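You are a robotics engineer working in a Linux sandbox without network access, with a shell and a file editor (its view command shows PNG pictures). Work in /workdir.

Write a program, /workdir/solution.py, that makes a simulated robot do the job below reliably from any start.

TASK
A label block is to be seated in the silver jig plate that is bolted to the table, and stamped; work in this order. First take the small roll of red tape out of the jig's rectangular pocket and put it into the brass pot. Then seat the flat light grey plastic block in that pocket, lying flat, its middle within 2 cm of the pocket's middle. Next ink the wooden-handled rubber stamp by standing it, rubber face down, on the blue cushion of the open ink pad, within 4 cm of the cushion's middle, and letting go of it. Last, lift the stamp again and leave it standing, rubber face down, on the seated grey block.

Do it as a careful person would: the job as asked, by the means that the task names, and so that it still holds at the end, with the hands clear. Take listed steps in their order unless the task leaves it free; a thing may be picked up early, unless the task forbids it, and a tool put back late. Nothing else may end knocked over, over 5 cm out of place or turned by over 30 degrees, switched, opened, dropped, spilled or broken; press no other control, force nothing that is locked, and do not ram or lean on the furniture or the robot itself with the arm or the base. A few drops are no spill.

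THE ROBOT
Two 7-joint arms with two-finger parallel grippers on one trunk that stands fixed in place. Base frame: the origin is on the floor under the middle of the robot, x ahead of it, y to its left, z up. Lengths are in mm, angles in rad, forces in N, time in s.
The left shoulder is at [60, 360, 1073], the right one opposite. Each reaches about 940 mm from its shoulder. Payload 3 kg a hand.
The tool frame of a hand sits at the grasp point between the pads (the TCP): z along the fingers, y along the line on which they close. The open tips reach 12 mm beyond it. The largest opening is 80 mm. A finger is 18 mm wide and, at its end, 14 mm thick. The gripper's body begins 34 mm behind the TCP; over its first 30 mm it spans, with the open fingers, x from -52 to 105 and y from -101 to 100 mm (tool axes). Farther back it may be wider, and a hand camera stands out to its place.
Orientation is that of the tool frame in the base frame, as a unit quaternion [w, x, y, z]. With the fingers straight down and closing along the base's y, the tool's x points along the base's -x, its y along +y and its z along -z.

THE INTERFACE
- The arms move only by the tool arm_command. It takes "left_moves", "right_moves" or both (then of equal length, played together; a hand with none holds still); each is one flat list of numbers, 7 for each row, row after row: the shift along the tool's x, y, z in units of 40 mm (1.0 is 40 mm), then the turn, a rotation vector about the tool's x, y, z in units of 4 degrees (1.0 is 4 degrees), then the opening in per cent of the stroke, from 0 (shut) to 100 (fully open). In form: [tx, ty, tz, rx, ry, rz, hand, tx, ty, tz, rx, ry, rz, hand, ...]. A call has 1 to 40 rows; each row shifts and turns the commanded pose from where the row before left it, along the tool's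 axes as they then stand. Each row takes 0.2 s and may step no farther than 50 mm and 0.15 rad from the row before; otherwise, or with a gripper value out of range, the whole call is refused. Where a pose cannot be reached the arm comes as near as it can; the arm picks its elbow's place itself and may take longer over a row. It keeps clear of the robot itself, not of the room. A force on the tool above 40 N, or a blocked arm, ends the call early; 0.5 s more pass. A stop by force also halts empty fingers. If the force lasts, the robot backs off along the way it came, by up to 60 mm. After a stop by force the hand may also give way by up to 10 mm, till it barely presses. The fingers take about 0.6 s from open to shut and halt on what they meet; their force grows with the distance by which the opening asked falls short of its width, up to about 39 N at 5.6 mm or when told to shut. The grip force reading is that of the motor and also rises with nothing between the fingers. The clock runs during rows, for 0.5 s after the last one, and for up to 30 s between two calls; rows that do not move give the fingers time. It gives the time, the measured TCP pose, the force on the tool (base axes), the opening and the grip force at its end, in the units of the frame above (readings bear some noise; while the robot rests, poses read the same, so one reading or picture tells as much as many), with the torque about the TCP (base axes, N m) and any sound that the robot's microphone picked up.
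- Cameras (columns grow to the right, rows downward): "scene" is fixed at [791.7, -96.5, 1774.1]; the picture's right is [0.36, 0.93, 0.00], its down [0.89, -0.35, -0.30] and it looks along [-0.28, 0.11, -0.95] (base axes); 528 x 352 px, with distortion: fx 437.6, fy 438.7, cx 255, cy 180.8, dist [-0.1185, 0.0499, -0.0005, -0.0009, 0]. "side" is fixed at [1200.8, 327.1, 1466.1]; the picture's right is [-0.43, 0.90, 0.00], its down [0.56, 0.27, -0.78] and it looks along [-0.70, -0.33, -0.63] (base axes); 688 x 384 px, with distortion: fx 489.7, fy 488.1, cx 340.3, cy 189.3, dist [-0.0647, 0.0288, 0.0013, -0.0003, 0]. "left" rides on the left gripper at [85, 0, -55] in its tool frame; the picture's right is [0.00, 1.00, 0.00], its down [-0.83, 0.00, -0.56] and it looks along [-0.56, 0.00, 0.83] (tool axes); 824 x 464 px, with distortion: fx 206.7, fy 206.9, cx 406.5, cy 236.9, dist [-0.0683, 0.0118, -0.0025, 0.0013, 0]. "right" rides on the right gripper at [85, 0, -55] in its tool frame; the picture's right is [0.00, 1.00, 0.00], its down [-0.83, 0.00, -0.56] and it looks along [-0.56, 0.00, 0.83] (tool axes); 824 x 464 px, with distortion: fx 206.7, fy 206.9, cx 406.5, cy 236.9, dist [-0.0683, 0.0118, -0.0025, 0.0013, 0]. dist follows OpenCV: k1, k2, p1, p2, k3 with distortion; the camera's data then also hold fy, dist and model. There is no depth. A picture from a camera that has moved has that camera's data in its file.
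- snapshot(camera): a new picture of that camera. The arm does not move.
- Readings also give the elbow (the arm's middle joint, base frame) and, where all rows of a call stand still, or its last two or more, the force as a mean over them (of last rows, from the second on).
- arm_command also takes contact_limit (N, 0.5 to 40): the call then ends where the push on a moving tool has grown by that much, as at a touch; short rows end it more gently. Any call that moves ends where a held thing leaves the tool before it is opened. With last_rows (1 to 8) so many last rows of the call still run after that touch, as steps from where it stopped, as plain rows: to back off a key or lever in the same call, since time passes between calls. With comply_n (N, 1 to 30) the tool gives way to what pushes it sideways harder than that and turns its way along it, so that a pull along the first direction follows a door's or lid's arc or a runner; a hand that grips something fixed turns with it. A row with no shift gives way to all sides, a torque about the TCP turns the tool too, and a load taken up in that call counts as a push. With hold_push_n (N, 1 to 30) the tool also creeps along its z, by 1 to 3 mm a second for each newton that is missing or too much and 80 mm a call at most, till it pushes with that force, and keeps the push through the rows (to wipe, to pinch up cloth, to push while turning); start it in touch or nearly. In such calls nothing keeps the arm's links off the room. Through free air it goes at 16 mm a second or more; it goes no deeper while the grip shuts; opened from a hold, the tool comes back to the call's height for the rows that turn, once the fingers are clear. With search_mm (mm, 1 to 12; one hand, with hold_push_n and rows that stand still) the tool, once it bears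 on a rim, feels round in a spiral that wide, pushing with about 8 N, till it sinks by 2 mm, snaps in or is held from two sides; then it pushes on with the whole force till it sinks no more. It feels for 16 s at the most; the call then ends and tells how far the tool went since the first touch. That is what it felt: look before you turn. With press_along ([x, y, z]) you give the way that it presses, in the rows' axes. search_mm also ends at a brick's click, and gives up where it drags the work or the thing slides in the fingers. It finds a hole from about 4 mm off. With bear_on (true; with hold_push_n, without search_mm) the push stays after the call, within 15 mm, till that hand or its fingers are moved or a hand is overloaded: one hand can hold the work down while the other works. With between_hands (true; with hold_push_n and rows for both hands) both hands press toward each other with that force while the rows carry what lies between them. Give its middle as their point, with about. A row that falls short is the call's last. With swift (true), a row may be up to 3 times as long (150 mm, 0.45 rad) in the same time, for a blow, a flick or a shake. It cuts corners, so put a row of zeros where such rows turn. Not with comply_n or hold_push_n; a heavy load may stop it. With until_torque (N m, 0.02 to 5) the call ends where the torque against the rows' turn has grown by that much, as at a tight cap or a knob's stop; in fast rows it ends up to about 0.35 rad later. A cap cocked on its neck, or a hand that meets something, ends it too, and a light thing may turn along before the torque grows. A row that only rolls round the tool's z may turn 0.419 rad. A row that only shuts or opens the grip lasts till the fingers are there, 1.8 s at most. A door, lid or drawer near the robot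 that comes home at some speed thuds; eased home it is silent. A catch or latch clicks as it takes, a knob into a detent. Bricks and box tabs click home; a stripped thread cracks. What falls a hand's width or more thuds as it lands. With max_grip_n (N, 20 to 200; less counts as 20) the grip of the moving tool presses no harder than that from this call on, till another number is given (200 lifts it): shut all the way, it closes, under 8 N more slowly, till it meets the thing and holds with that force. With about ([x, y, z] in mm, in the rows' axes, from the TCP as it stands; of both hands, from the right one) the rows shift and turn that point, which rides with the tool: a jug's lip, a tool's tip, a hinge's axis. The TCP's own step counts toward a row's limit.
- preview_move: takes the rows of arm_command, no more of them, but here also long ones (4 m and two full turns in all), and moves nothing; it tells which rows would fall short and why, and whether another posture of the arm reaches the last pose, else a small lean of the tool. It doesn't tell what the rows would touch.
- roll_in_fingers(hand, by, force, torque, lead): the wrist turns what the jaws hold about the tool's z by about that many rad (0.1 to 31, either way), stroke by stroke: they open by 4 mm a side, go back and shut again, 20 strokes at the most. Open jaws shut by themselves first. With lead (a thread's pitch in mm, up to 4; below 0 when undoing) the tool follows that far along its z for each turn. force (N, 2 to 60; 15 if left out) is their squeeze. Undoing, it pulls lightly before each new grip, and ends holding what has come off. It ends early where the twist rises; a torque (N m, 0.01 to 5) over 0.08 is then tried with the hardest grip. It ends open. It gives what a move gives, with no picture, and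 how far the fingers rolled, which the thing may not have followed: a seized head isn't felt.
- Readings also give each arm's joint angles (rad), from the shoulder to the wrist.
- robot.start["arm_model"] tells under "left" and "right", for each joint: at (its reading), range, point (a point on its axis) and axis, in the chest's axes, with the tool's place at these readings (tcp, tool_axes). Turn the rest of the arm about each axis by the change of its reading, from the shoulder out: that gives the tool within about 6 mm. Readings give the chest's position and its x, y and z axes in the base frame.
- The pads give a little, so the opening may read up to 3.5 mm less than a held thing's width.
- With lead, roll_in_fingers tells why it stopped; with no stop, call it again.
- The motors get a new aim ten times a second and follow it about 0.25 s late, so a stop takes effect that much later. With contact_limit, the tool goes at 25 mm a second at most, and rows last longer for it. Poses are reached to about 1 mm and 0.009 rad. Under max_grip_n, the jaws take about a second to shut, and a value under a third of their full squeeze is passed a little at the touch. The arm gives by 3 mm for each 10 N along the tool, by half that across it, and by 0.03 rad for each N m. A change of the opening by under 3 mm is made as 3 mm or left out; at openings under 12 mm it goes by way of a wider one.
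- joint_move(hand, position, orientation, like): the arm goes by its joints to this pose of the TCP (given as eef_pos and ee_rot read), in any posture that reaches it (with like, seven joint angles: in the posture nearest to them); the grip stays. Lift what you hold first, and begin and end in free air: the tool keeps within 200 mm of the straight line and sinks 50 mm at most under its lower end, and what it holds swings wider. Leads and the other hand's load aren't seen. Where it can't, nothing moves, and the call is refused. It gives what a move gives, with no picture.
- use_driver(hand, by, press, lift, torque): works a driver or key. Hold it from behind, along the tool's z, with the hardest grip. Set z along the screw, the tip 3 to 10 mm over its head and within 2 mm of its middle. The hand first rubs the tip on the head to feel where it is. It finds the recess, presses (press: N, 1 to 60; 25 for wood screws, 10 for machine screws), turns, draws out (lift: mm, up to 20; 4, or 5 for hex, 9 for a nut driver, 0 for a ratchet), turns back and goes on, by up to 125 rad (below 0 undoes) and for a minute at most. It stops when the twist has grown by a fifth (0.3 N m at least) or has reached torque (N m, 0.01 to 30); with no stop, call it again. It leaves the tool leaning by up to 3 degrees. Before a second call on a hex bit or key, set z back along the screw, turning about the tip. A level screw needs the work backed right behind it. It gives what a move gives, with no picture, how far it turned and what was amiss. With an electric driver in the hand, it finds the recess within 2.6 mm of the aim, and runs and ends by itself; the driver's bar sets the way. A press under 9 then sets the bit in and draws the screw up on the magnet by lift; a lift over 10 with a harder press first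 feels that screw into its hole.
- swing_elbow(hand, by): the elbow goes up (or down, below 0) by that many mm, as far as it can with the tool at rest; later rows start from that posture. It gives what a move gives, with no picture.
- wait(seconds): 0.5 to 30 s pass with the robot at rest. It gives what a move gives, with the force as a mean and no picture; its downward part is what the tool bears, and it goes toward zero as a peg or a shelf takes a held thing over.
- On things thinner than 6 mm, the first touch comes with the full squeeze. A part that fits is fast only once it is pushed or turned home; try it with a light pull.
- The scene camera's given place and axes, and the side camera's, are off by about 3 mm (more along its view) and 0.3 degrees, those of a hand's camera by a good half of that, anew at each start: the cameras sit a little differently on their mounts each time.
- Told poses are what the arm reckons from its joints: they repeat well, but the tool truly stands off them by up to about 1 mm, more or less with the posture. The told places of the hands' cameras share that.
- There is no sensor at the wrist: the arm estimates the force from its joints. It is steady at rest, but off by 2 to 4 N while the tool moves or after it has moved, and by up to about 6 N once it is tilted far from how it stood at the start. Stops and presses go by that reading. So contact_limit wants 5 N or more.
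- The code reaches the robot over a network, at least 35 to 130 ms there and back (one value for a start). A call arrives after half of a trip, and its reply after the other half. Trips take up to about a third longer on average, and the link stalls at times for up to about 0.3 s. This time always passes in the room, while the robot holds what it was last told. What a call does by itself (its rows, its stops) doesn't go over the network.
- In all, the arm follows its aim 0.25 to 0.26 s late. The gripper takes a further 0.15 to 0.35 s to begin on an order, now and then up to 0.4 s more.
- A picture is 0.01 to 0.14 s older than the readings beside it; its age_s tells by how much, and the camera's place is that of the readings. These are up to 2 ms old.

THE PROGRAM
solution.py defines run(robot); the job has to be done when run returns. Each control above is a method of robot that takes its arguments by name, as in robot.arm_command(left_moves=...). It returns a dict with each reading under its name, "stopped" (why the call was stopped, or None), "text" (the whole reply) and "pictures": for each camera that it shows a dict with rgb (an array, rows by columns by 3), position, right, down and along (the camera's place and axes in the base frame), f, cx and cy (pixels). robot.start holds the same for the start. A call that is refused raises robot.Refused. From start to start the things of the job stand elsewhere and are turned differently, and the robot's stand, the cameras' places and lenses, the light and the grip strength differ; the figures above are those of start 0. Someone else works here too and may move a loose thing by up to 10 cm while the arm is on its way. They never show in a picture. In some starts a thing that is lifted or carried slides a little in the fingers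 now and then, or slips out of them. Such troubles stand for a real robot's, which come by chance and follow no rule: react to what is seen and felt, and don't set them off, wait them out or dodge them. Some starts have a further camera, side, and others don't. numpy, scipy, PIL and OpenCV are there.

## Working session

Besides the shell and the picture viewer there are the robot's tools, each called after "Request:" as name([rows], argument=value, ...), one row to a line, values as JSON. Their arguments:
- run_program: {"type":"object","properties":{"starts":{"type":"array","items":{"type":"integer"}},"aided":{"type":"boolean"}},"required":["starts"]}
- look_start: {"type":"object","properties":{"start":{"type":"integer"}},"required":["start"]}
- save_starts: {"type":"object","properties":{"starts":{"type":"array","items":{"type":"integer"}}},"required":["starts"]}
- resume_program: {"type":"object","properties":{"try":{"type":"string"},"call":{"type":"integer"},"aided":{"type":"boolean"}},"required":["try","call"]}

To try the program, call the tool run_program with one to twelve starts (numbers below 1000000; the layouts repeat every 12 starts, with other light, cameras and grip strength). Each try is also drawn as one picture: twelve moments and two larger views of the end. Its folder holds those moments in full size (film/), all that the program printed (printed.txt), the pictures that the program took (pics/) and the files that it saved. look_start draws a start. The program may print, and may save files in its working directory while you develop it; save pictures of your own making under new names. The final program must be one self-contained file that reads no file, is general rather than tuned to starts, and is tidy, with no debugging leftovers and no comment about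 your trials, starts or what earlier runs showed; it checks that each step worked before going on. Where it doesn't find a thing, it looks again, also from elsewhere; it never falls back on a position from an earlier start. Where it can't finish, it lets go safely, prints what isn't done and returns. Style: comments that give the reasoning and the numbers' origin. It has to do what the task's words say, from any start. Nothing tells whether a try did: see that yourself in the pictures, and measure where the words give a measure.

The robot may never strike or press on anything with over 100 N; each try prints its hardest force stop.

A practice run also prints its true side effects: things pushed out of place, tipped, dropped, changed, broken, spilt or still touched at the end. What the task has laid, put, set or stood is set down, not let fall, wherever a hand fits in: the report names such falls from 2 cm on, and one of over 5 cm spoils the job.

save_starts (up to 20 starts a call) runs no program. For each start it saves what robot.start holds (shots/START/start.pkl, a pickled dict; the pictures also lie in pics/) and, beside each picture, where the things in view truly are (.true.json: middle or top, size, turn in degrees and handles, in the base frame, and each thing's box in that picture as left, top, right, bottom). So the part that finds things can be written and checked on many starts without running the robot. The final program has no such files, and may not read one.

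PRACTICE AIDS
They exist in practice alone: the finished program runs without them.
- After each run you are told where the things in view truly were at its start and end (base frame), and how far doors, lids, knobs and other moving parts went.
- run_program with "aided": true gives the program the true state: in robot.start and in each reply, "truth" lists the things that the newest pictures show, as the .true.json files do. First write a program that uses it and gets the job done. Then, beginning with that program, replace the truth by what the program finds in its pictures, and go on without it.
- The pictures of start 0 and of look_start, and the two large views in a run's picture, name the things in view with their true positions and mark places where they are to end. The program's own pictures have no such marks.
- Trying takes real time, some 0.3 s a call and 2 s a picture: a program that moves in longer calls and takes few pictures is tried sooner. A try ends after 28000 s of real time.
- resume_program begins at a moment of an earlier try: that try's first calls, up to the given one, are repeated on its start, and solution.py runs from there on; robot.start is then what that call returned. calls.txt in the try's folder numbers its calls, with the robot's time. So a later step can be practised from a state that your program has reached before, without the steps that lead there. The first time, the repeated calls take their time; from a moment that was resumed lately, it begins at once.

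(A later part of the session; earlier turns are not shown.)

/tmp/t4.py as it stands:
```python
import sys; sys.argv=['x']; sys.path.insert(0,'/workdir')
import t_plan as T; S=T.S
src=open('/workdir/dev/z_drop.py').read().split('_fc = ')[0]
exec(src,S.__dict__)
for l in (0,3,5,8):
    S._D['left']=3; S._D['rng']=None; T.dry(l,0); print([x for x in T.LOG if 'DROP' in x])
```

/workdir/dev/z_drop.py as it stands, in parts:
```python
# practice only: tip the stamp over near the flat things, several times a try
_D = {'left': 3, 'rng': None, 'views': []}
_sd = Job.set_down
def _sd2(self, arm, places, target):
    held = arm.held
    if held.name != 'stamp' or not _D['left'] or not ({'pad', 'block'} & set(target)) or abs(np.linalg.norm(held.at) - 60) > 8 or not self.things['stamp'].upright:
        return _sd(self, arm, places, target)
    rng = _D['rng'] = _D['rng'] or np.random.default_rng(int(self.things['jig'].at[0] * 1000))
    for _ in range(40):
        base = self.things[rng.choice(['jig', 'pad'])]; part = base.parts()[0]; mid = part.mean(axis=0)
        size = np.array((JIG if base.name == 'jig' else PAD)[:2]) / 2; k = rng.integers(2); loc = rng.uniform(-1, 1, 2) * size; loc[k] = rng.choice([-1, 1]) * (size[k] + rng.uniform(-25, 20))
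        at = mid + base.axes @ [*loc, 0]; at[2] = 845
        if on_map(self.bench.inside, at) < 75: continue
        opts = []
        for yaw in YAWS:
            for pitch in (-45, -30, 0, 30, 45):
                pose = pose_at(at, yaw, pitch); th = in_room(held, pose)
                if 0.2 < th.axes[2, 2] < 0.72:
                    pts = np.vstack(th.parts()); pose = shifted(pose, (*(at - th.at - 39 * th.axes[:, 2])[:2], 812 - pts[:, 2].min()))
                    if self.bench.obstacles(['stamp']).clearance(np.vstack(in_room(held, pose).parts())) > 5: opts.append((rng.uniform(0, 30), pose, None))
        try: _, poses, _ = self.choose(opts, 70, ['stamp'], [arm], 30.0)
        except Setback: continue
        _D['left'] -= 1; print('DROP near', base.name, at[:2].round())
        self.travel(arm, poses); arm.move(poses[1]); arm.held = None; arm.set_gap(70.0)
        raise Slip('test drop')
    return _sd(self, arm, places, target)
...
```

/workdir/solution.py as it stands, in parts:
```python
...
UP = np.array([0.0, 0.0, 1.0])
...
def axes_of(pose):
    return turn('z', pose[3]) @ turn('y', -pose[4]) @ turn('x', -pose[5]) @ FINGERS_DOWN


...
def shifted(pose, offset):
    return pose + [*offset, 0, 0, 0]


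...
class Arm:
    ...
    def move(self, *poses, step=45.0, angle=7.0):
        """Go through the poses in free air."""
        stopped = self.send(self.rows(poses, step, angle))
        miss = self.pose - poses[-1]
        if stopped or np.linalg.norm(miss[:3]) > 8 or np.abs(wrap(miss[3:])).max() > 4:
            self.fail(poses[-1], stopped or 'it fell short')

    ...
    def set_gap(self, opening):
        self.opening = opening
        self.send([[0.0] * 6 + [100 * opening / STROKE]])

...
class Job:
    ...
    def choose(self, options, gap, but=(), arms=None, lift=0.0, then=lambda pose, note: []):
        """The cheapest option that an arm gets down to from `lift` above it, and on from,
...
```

```bash
cd /workdir; python3 - <<'E'
p='dev/z_drop.py'; s=open(p).read()
s=s.replace("arm.held = None; arm.set_gap(70.0)","arm.held = None; arm.set_gap(80.0); arm.set_gap(80.0); arm.move(shifted(arm.pose, -35 * axes_of(arm.pose)[:, 2] + 10 * UP), step=8.0)")
s=s.replace("'left': 3","'left': 4").replace("* 1000))","* 1000) + 1)").replace("self.choose(opts, 70,","self.choose(opts, 80,")
open(p,'w').write(s)
E
export OMP_NUM_THREADS=1 OPENBLAS_NUM_THREADS=1; (python3 t_plan.py 0 1 2 3 4 5 0:203 8:203 > /tmp/a.txt 2>&1 & sleep 2; python3 t_plan.py 6 7 8 9 10 11 10:203 0:101 3:201 > /tmp/b.txt 2>&1; wait); cat /tmp/a.txt /tmp/b.txt | cut -c1-190; python3 /tmp/t4.py | cut -c1-150; python3 build.py solution.py src/z_debug.py dev/z_drop.py
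```

```text
0:0 All done. tL tL sL sL  press 1 hops 3 rows 529 link 36 fix 38 cpu 12 trouble 0 
1:0 All done. tR tL sL sL  press 1 hops 2 rows 553 link 32 fix 29 cpu 13 trouble 0 
2:0 All done. tR tR sL sL  press 1 hops 5 rows 491 link 64 fix 29 cpu 11 trouble 0 
3:0 All done. tL tR sR sR  press 1 hops 2 rows 580 link 44 fix 38 cpu 13 trouble 0 
4:0 All done. tR tL sL sL  press 1 hops 4 rows 576 link 19 fix 35 cpu 10 trouble 0 
5:0 All done. tR tR sR sR  press 1 hops 0 rows 431 link 34 fix 22 cpu 10 trouble 0 
0:203 All done. dL sL  press 0 hops 2 rows 185 link 34 fix 75 cpu 4 trouble 2 put stamp [680.  51. 815.] lying 15.984498977661133 A setback: no hand can take the stamp on.
8:203 All done. dL sR sR sL  press 0 hops 3 rows 383 link 17 fix 30 cpu 8 trouble 2 put stamp [821.  55. 815.] lying 76.89148712158203 A setback: no hand can take the stamp on.
6:0 All done. tL tL sL sL  press 1 hops 3 rows 526 link 37 fix 38 cpu 11 trouble 0 
7:0 All done. tR tL sR sR  press 1 hops 3 rows 519 link 38 fix 42 cpu 11 trouble 0 
8:0 All done. tR tR sL sL  press 1 hops 3 rows 466 link 54 fix 32 cpu 10 trouble 0 
9:0 All done. tR tL sL sL  press 1 hops 2 rows 579 link 32 fix 55 cpu 12 trouble 0 
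10:0 All done. tR tR sL sL  press 1 hops 4 rows 494 link 30 fix 25 cpu 14 trouble 0 
11:0 All done. tR tL sR sR  press 1 hops 2 rows 519 link 40 fix 40 cpu 11 trouble 0 
10:203 All done. sL sL sL  press 0 hops 1 rows 243 link 24 fix 10 cpu 7 trouble 2 put stamp [851. 119. 815.] lying 17.984500885009766 A setback: no hand can take the stamp on.
0:101 All done. dL tL  press 0 hops 0 rows 176 link 92 fix 61 cpu 5 trouble 2 put tape [664.  73. 811.] lying 5.0 A setback: no hand can take the tape on.
3:201 All done. dL dL sR sR  press 0 hops 0 rows 374 link 43 fix 32 cpu 11 trouble 4 put stamp [716. 159. 797.] lying 10.0 A setback: no hand can take the stamp on.
0:0 All done. tL tL sL sL sL sL sL  press 1 hops 3 rows 864 link 36 fix 38 cpu 15 trouble 3  A setback: test drop.
['DROP near pad [667. 348.]', 'DROP near jig [ 686. -107.]', 'DROP near jig [ 642. -100.]']
3:0 All done. tL tR sR sR sR sR sR  press 1 hops 5 rows 870 link 44 fix 38 cpu 16 trouble 3  A setback: test drop.
['DROP near pad [576. 266.]', 'DROP near pad [582. 288.]', 'DROP near jig [ 598. -164.]']
5:0 All done. tR tR sR sR sR sR sR  press 1 hops 2 rows 728 link 18 fix 22 cpu 14 trouble 3  A setback: test drop.
['DROP near jig [ 285. -525.]', 'DROP near pad [ 582. -285.]', 'DROP near pad [ 567. -318.]']
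8:0 All done. tR tR sL sL sL sL sL  press 1 hops 4 rows 760 link 49 fix 32 cpu 14 trouble 3  A setback: test drop.
['DROP near pad [646. 309.]', 'DROP near pad [683. 313.]', 'DROP near pad [647. 170.]']
```

Request:
run_program(starts=[3014,3015,3016,3018,3020,3021,3022,3023], aided=true)

```text
start 3014: the program ran to its end; ended at 552 s after 297 calls; force stops 0; side effects: none; picture: runs/044_start3014/film.png
truly, at the start (base frame, mm): insulating tape middle [667.0, -285.0, 799.0], turned 95.0 degrees; brass oil pot middle [808.0, -105.0, 820.0], turned -163.0 degrees; plastic test coupon middle [619.0, 90.0, 786.0], turned -90.0 degrees; pocket of the coupon jig top [660.0, -300.0, 790.0], turned -90.0 degrees; rubber stamp middle [754.0, 98.0, 819.0], turned -100.0 degrees; ink pad top [686.0, 263.0, 794.0], turned 67.0 degrees; ink pad middle [653.0, 277.0, 788.0], turned 67.0 degrees
truly, at the end (base frame, mm): insulating tape middle [806.0, -105.0, 814.0], turned 180.0 degrees; brass oil pot middle [808.0, -105.0, 820.0], turned -163.0 degrees; plastic test coupon middle [662.0, -300.0, 796.0], turned -90.0 degrees; pocket of the coupon jig top [660.0, -300.0, 790.0], turned -90.0 degrees; rubber stamp middle [658.0, -303.0, 841.0], turned -134.0 degrees; ink pad top [686.0, 264.0, 794.0], turned 68.0 degrees; green start button middle [590.0, -685.0, 873.0], slid to -0.0 (shut 0.0, open 5.0); red stop button middle [590.0, -750.0, 873.0], slid to -0.0 (shut 0.0, open 5.0); vacuum valve lever middle [595.0, -878.0, 889.0], turned to 0.0 degrees (shut 0.0, open 90.0)
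truly, parts that move: green start button slides from 0 (shut) to 5 (open) mm: -0 at the start, -0 to -0 on the way, -0 at the end; red stop button slides from 0 (shut) to 5 (open) mm: -0 at the start, -0 to -0 on the way, -0 at the end; vacuum valve lever turns from 0 (shut) to 90 (open) degrees: 0 at the start, 0 to 0 on the way, 0 at the end; speed dial turns from 0 (shut) to 270 (open) degrees: 90 at the start, 90 to 90 on the way, 90 at the end; spindle shaft turns from 0 (shut) to 360 (open) degrees: 0 at the start, 0 to 0 on the way, 0 at the end
All done.
END t 552.2 calls 297 cpu 82

start 3015: the program ran to its end; ended at 396 s after 215 calls; force stops 0; side effects: none; picture: runs/044_start3015/film.png
truly, at the start (base frame, mm): insulating tape middle [609.0, -232.0, 799.0], turned -128.0 degrees; brass oil pot middle [665.0, 80.0, 820.0], turned -81.0 degrees; plastic test coupon middle [575.0, -56.0, 786.0], turned -90.0 degrees; pocket of the coupon jig top [610.0, -250.0, 790.0], turned -90.0 degrees; rubber stamp middle [773.0, 39.0, 819.0], turned -108.0 degrees; ink pad top [517.0, 211.0, 794.0], turned -87.0 degrees; ink pad middle [553.0, 213.0, 788.0], turned -87.0 degrees; spindle tool middle [849.0, 323.0, 849.0], turned 43.0 degrees
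truly, at the end (base frame, mm): insulating tape middle [667.0, 81.0, 815.0], turned -150.0 degrees; brass oil pot middle [665.0, 80.0, 820.0], turned -81.0 degrees; plastic test coupon middle [611.0, -250.0, 796.0], turned -90.0 degrees; pocket of the coupon jig top [610.0, -250.0, 790.0], turned -90.0 degrees; rubber stamp middle [607.0, -249.0, 841.0], turned 92.0 degrees; ink pad top [517.0, 211.0, 794.0], turned -87.0 degrees; green start button middle [540.0, -635.0, 873.0], slid to -0.0 (shut 0.0, open 5.0); red stop button middle [540.0, -700.0, 873.0], slid to -0.0 (shut 0.0, open 5.0); vacuum valve lever middle [545.0, -828.0, 889.0], turned to 0.0 degrees (shut 0.0, open 90.0); speed dial middle [670.0, -670.0, 874.0], turned to 90.0 degrees (shut 0.0, open 270.0)
truly, parts that move: green start button slides from 0 (shut) to 5 (open) mm: -0 at the start, -0 to -0 on the way, -0 at the end; red stop button slides from 0 (shut) to 5 (open) mm: -0 at the start, -0 to -0 on the way, -0 at the end; vacuum valve lever turns from 0 (shut) to 90 (open) degrees: 0 at the start, 0 to 0 on the way, 0 at the end; speed dial turns from 0 (shut) to 270 (open) degrees: 90 at the start, 90 to 90 on the way, 90 at the end; spindle shaft turns from 0 (shut) to 360 (open) degrees: 0 at the start, 0 to 0 on the way, 0 at the end
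All done.
END t 395.8 calls 215 cpu 55

start 3016: the program ran to its end; ended at 947 s after 469 calls; force stops 0; side effects: stamp tipped; picture: runs/044_start3016/film.png
truly, at the start (base frame, mm): insulating tape middle [702.0, -226.0, 799.0], turned 136.0 degrees; brass oil pot middle [745.0, 197.0, 820.0], turned 11.0 degrees; plastic test coupon middle [668.0, 33.0, 786.0], turned -90.0 degrees; pocket of the coupon jig top [710.0, -200.0, 790.0], turned -90.0 degrees; rubber stamp middle [887.0, -9.0, 819.0], turned 52.0 degrees; ink pad top [712.0, 307.0, 794.0], turned 9.0 degrees; ink pad middle [706.0, 343.0, 788.0], turned 9.0 degrees; spindle tool middle [949.0, 373.0, 849.0], turned 43.0 degrees
truly, at the end (base frame, mm): insulating tape middle [746.0, 198.0, 815.0], turned -105.0 degrees; brass oil pot middle [745.0, 196.0, 820.0], turned 11.0 degrees; plastic test coupon middle [712.0, -201.0, 796.0], turned -90.0 degrees; pocket of the coupon jig top [710.0, -200.0, 790.0], turned -90.0 degrees; rubber stamp middle [721.0, 267.0, 802.0], turned 41.0 degrees; ink pad top [712.0, 307.0, 794.0], turned 9.0 degrees; red stop button middle [640.0, -650.0, 873.0], slid to -0.0 (shut 0.0, open 5.0); green start button middle [640.0, -585.0, 873.0], slid to -0.0 (shut 0.0, open 5.0); vacuum valve lever middle [645.0, -778.0, 889.0], turned to 0.0 degrees (shut 0.0, open 90.0)
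truly, parts that move: red stop button slides from 0 (shut) to 5 (open) mm: -0 at the start, -0 to -0 on the way, -0 at the end; green start button slides from 0 (shut) to 5 (open) mm: -0 at the start, -0 to -0 on the way, -0 at the end; vacuum valve lever turns from 0 (shut) to 90 (open) degrees: 0 at the start, 0 to 0 on the way, 0 at the end; speed dial turns from 0 (shut) to 270 (open) degrees: 90 at the start, 90 to 90 on the way, 90 at the end
Not done: standing the stamp on the block.
END t 947.3 calls 469 cpu 152

start 3018: the program ran to its end; ended at 483 s after 254 calls; force stops 0; side effects: none; picture: runs/044_start3018/film.png
truly, at the start (base frame, mm): insulating tape middle [611.0, -208.0, 799.0], turned 176.0 degrees; brass oil pot middle [626.0, 147.0, 820.0], turned -98.0 degrees; plastic test coupon middle [567.0, -52.0, 786.0], turned -90.0 degrees; pocket of the coupon jig top [610.0, -200.0, 790.0], turned -90.0 degrees; rubber stamp middle [829.0, 102.0, 819.0], turned 112.0 degrees; ink pad top [671.0, 446.0, 794.0], turned 30.0 degrees; spindle tool middle [849.0, 373.0, 849.0], turned 43.0 degrees; ink pad middle [653.0, 477.0, 788.0], turned 30.0 degrees; green start button middle [540.0, -585.0, 873.0], slid to -0.0 (shut 0.0, open 5.0)
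truly, at the end (base frame, mm): insulating tape middle [624.0, 149.0, 814.0], turned 90.0 degrees; brass oil pot middle [624.0, 147.0, 820.0], turned -97.0 degrees; plastic test coupon middle [611.0, -201.0, 796.0], turned -90.0 degrees; pocket of the coupon jig top [610.0, -200.0, 790.0], turned -90.0 degrees; rubber stamp middle [619.0, -201.0, 841.0], turned 82.0 degrees; ink pad top [671.0, 445.0, 794.0], turned 30.0 degrees; red stop button middle [540.0, -650.0, 873.0], slid to -0.0 (shut 0.0, open 5.0); green start button middle [540.0, -585.0, 873.0], slid to -0.0 (shut 0.0, open 5.0); vacuum valve lever middle [545.0, -778.0, 889.0], turned to 0.0 degrees (shut 0.0, open 90.0); speed dial middle [670.0, -620.0, 874.0], turned to 90.0 degrees (shut 0.0, open 270.0); vacuum pump switch middle [670.0, -760.0, 877.0], turned to 0.0 degrees (shut 0.0, open 90.0)
truly, parts that move: green start button slides from 0 (shut) to 5 (open) mm: -0 at the start, -0 to -0 on the way, -0 at the end; red stop button slides from 0 (shut) to 5 (open) mm: -0 at the start, -0 to -0 on the way, -0 at the end; vacuum valve lever turns from 0 (shut) to 90 (open) degrees: 0 at the start, 0 to 0 on the way, 0 at the end; speed dial turns from 0 (shut) to 270 (open) degrees: 90 at the start, 90 to 90 on the way, 90 at the end; vacuum pump switch turns from 0 (shut) to 90 (open) degrees: 0 at the start, 0 to 0 on the way, 0 at the end; spindle shaft turns from 0 (shut) to 360 (open) degrees: 0 at the start, 0 to 0 on the way, 0 at the end
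All done.
END t 483.3 calls 254 cpu 60

start 3020: the program ran to its end; ended at 864 s after 476 calls; force stops 0; side effects: ink pad was pushed out of place; picture: runs/044_start3020/film.png
truly, at the start (base frame, mm): insulating tape middle [648.0, -246.0, 799.0], turned 135.0 degrees; brass oil pot middle [670.0, 100.0, 820.0], turned -90.0 degrees; plastic test coupon middle [597.0, -47.0, 786.0], turned -90.0 degrees; pocket of the coupon jig top [660.0, -250.0, 790.0], turned -90.0 degrees; rubber stamp middle [854.0, 10.0, 819.0], turned 4.0 degrees; ink pad top [696.0, 220.0, 794.0], turned 30.0 degrees; ink pad middle [678.0, 251.0, 788.0], turned 30.0 degrees; spindle tool middle [899.0, 323.0, 849.0], turned 43.0 degrees; green start button middle [590.0, -635.0, 873.0], slid to -0.0 (shut 0.0, open 5.0)
truly, at the end (base frame, mm): insulating tape middle [672.0, 99.0, 815.0], turned 30.0 degrees; brass oil pot middle [670.0, 99.0, 820.0], turned -90.0 degrees; plastic test coupon middle [662.0, -250.0, 796.0], turned -90.0 degrees; pocket of the coupon jig top [660.0, -250.0, 790.0], turned -90.0 degrees; rubber stamp middle [661.0, -250.0, 841.0], turned -110.0 degrees; ink pad top [703.0, 280.0, 794.0], turned 41.0 degrees; green start button middle [590.0, -635.0, 873.0], slid to -0.0 (shut 0.0, open 5.0); red stop button middle [590.0, -700.0, 873.0], slid to -0.0 (shut 0.0, open 5.0); vacuum valve lever middle [595.0, -828.0, 889.0], turned to 0.0 degrees (shut 0.0, open 90.0)
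truly, parts that move: green start button slides from 0 (shut) to 5 (open) mm: -0 at the start, -0 to -0 on the way, -0 at the end; red stop button slides from 0 (shut) to 5 (open) mm: -0 at the start, -0 to -0 on the way, -0 at the end; vacuum valve lever turns from 0 (shut) to 90 (open) degrees: 0 at the start, 0 to 0 on the way, 0 at the end; speed dial turns from 0 (shut) to 270 (open) degrees: 90 at the start, 90 to 90 on the way, 90 at the end; spindle shaft turns from 0 (shut) to 360 (open) degrees: 0 at the start, 0 to 0 on the way, 0 at the end
All done.
END t 864.2 calls 476 cpu 163

start 3021: the program ran to its end; ended at 347 s after 186 calls; force stops 0; side effects: stamp tipped; stamp was dropped, not set down; picture: runs/044_start3021/film.png
truly, at the start (base frame, mm): insulating tape middle [670.0, -281.0, 799.0], turned -108.0 degrees; brass oil pot middle [715.0, 131.0, 820.0], turned -9.0 degrees; plastic test coupon middle [597.0, 117.0, 786.0], turned -90.0 degrees; pocket of the coupon jig top [660.0, -250.0, 790.0], turned -90.0 degrees; rubber stamp middle [742.0, -82.0, 819.0], turned 131.0 degrees; ink pad top [662.0, 274.0, 794.0], turned -57.0 degrees; ink pad middle [692.0, 294.0, 788.0], turned -57.0 degrees; spindle tool middle [899.0, 323.0, 849.0], turned 43.0 degrees
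truly, at the end (base frame, mm): insulating tape middle [717.0, 132.0, 814.0], turned 30.0 degrees; brass oil pot middle [715.0, 131.0, 820.0], turned -9.0 degrees; plastic test coupon middle [662.0, -250.0, 796.0], turned -90.0 degrees; pocket of the coupon jig top [660.0, -250.0, 790.0], turned -90.0 degrees; rubber stamp middle [709.0, 329.0, 801.0], turned -95.0 degrees; ink pad top [660.0, 274.0, 794.0], turned -56.0 degrees; green start button middle [590.0, -635.0, 873.0], slid to -0.0 (shut 0.0, open 5.0); red stop button middle [590.0, -700.0, 873.0], slid to -0.0 (shut 0.0, open 5.0); vacuum valve lever middle [595.0, -828.0, 889.0], turned to 0.0 degrees (shut 0.0, open 90.0)
truly, parts that move: green start button slides from 0 (shut) to 5 (open) mm: -0 at the start, -0 to -0 on the way, -0 at the end; red stop button slides from 0 (shut) to 5 (open) mm: -0 at the start, -0 to -0 on the way, -0 at the end; vacuum valve lever turns from 0 (shut) to 90 (open) degrees: 0 at the start, 0 to 0 on the way, 0 at the end; speed dial turns from 0 (shut) to 270 (open) degrees: 90 at the start, 90 to 90 on the way, 90 at the end; spindle shaft turns from 0 (shut) to 360 (open) degrees: 0 at the start, 0 to 0 on the way, 0 at the end
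Not done: inking the stamp; standing the stamp on the block.
END t 340.5 calls 186 cpu 55

start 3022: the program ran to its end; ended at 396 s after 209 calls; force stops 0; side effects: none; picture: runs/044_start3022/film.png
truly, at the start (base frame, mm): insulating tape middle [660.0, -231.0, 799.0], turned -90.0 degrees; brass oil pot middle [634.0, 80.0, 820.0], turned -131.0 degrees; plastic test coupon middle [612.0, -76.0, 786.0], turned -90.0 degrees; pocket of the coupon jig top [660.0, -250.0, 790.0], turned -90.0 degrees; rubber stamp middle [871.0, 18.0, 819.0], turned -155.0 degrees; ink pad top [661.0, 350.0, 794.0], turned -159.0 degrees; ink pad middle [674.0, 316.0, 788.0], turned -159.0 degrees
truly, at the end (base frame, mm): insulating tape middle [631.0, 77.0, 814.0], turned -90.0 degrees; brass oil pot middle [633.0, 80.0, 820.0], turned -131.0 degrees; plastic test coupon middle [662.0, -250.0, 796.0], turned -90.0 degrees; pocket of the coupon jig top [660.0, -250.0, 790.0], turned -90.0 degrees; rubber stamp middle [668.0, -249.0, 841.0], turned 91.0 degrees; ink pad top [661.0, 349.0, 794.0], turned -160.0 degrees; green start button middle [590.0, -635.0, 873.0], slid to -0.0 (shut 0.0, open 5.0); red stop button middle [590.0, -700.0, 873.0], slid to -0.0 (shut 0.0, open 5.0); vacuum valve lever middle [595.0, -828.0, 889.0], turned to 0.0 degrees (shut 0.0, open 90.0)
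truly, parts that move: green start button slides from 0 (shut) to 5 (open) mm: -0 at the start, -0 to -0 on the way, -0 at the end; red stop button slides from 0 (shut) to 5 (open) mm: -0 at the start, -0 to -0 on the way, -0 at the end; vacuum valve lever turns from 0 (shut) to 90 (open) degrees: 0 at the start, 0 to 0 on the way, 0 at the end; speed dial turns from 0 (shut) to 270 (open) degrees: 90 at the start, 90 to 90 on the way, 90 at the end; spindle shaft turns from 0 (shut) to 360 (open) degrees: 0 at the start, 0 to 0 on the way, 0 at the end
All done.
END t 395.5 calls 209 cpu 51

start 3023: the program ran to its end; ended at 569 s after 315 calls; force stops 0; side effects: none; picture: runs/044_start3023/film.png
truly, at the start (base frame, mm): insulating tape middle [717.0, -239.0, 799.0], turned -150.0 degrees; brass oil pot middle [729.0, 170.0, 820.0], turned -166.0 degrees; plastic test coupon middle [647.0, -63.0, 786.0], turned -90.0 degrees; pocket of the coupon jig top [710.0, -250.0, 790.0], turned -90.0 degrees; rubber stamp middle [873.0, -9.0, 819.0], turned -127.0 degrees; ink pad top [648.0, 276.0, 794.0], turned 0.0 degrees; ink pad middle [648.0, 312.0, 788.0], turned 0.0 degrees; green start button middle [640.0, -635.0, 873.0], slid to -0.0 (shut 0.0, open 5.0); spindle tool middle [949.0, 323.0, 849.0], turned 43.0 degrees
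truly, at the end (base frame, mm): insulating tape middle [728.0, 168.0, 815.0], turned 60.0 degrees; brass oil pot middle [729.0, 170.0, 820.0], turned -166.0 degrees; plastic test coupon middle [712.0, -250.0, 796.0], turned -90.0 degrees; pocket of the coupon jig top [710.0, -250.0, 790.0], turned -90.0 degrees; rubber stamp middle [704.0, -249.0, 841.0], turned -73.0 degrees; ink pad top [648.0, 273.0, 794.0], turned -1.0 degrees; green start button middle [640.0, -635.0, 873.0], slid to -0.0 (shut 0.0, open 5.0); red stop button middle [640.0, -700.0, 873.0], slid to -0.0 (shut 0.0, open 5.0); vacuum valve lever middle [645.0, -828.0, 889.0], turned to 0.0 degrees (shut 0.0, open 90.0)
truly, parts that move: green start button slides from 0 (shut) to 5 (open) mm: -0 at the start, -0 to -0 on the way, -0 at the end; red stop button slides from 0 (shut) to 5 (open) mm: -0 at the start, -0 to -0 on the way, -0 at the end; vacuum valve lever turns from 0 (shut) to 90 (open) degrees: 0 at the start, 0 to 0 on the way, 0 at the end; speed dial turns from 0 (shut) to 270 (open) degrees: 90 at the start, 90 to 90 on the way, 90 at the end; spindle shaft turns from 0 (shut) to 360 (open) degrees: 0 at the start, 0 to 0 on the way, 0 at the end
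All done.
END t 568.6 calls 315 cpu 80
```

```bash
cd /workdir; ls; ls dev; wc -l src/*; cp -r src dev/src_v7; for s in 3016 3020 3021; do echo "=== $s"; sed -n '/DROP/,$p' runs/044_start$s/log.txt | grep -v "hop \|> survey\|see\[[0-9]*\]$" | cut -c1-130 | wc -l; done
```

```text
build.py
cls.py
data.py
dev
ed.py
geo.py
grid.py
lg.sh
mc.sh
mont.py
off.py
pics
runs
shots
solution.py
src
start0
summ.py
t_dbg.py
t_plan.py
t_scene.py
base.py
clear.py
final_candidate_1.py
ik1.py
p1.py
p2.py
p3.py
p4.py
p5.py
replay.py
rerun.py
src_v1
src_v2
src_v3
src_v4
src_v5
src_v6_draw
src_v6_draw2
stamp_shape.py
stamp_shape2.py
stamp_test.py
t_absent.py
t_block.py
t_cal.py
t_cast0.py
t_cast1.py
t_cov.py
t_fault.py
t_fault2.py
t_fix.py
t_hold.py
t_hold2.py
t_jig.py
t_jig2.py
t_lying.py
t_quality.py
t_reg.py
t_stamp.py
t_start.py
t_start_sum.py
t_touch.py
t_two.py
t_up.py
x2.py
x_force.py
x_jig.py
x_joints.py
x_probe.py
x_rub.py
x_watch.py
z_drop.py
z_resume.py
   132 src/a_head.py
   238 src/b_vision.py
   375 src/c_bench.py
   353 src/d_arm.py
   296 src/e_plan.py
   655 src/f_job.py
   102 src/z_debug.py
  2151 total
=== 3016
149
=== 3020
163
=== 3021
55
```

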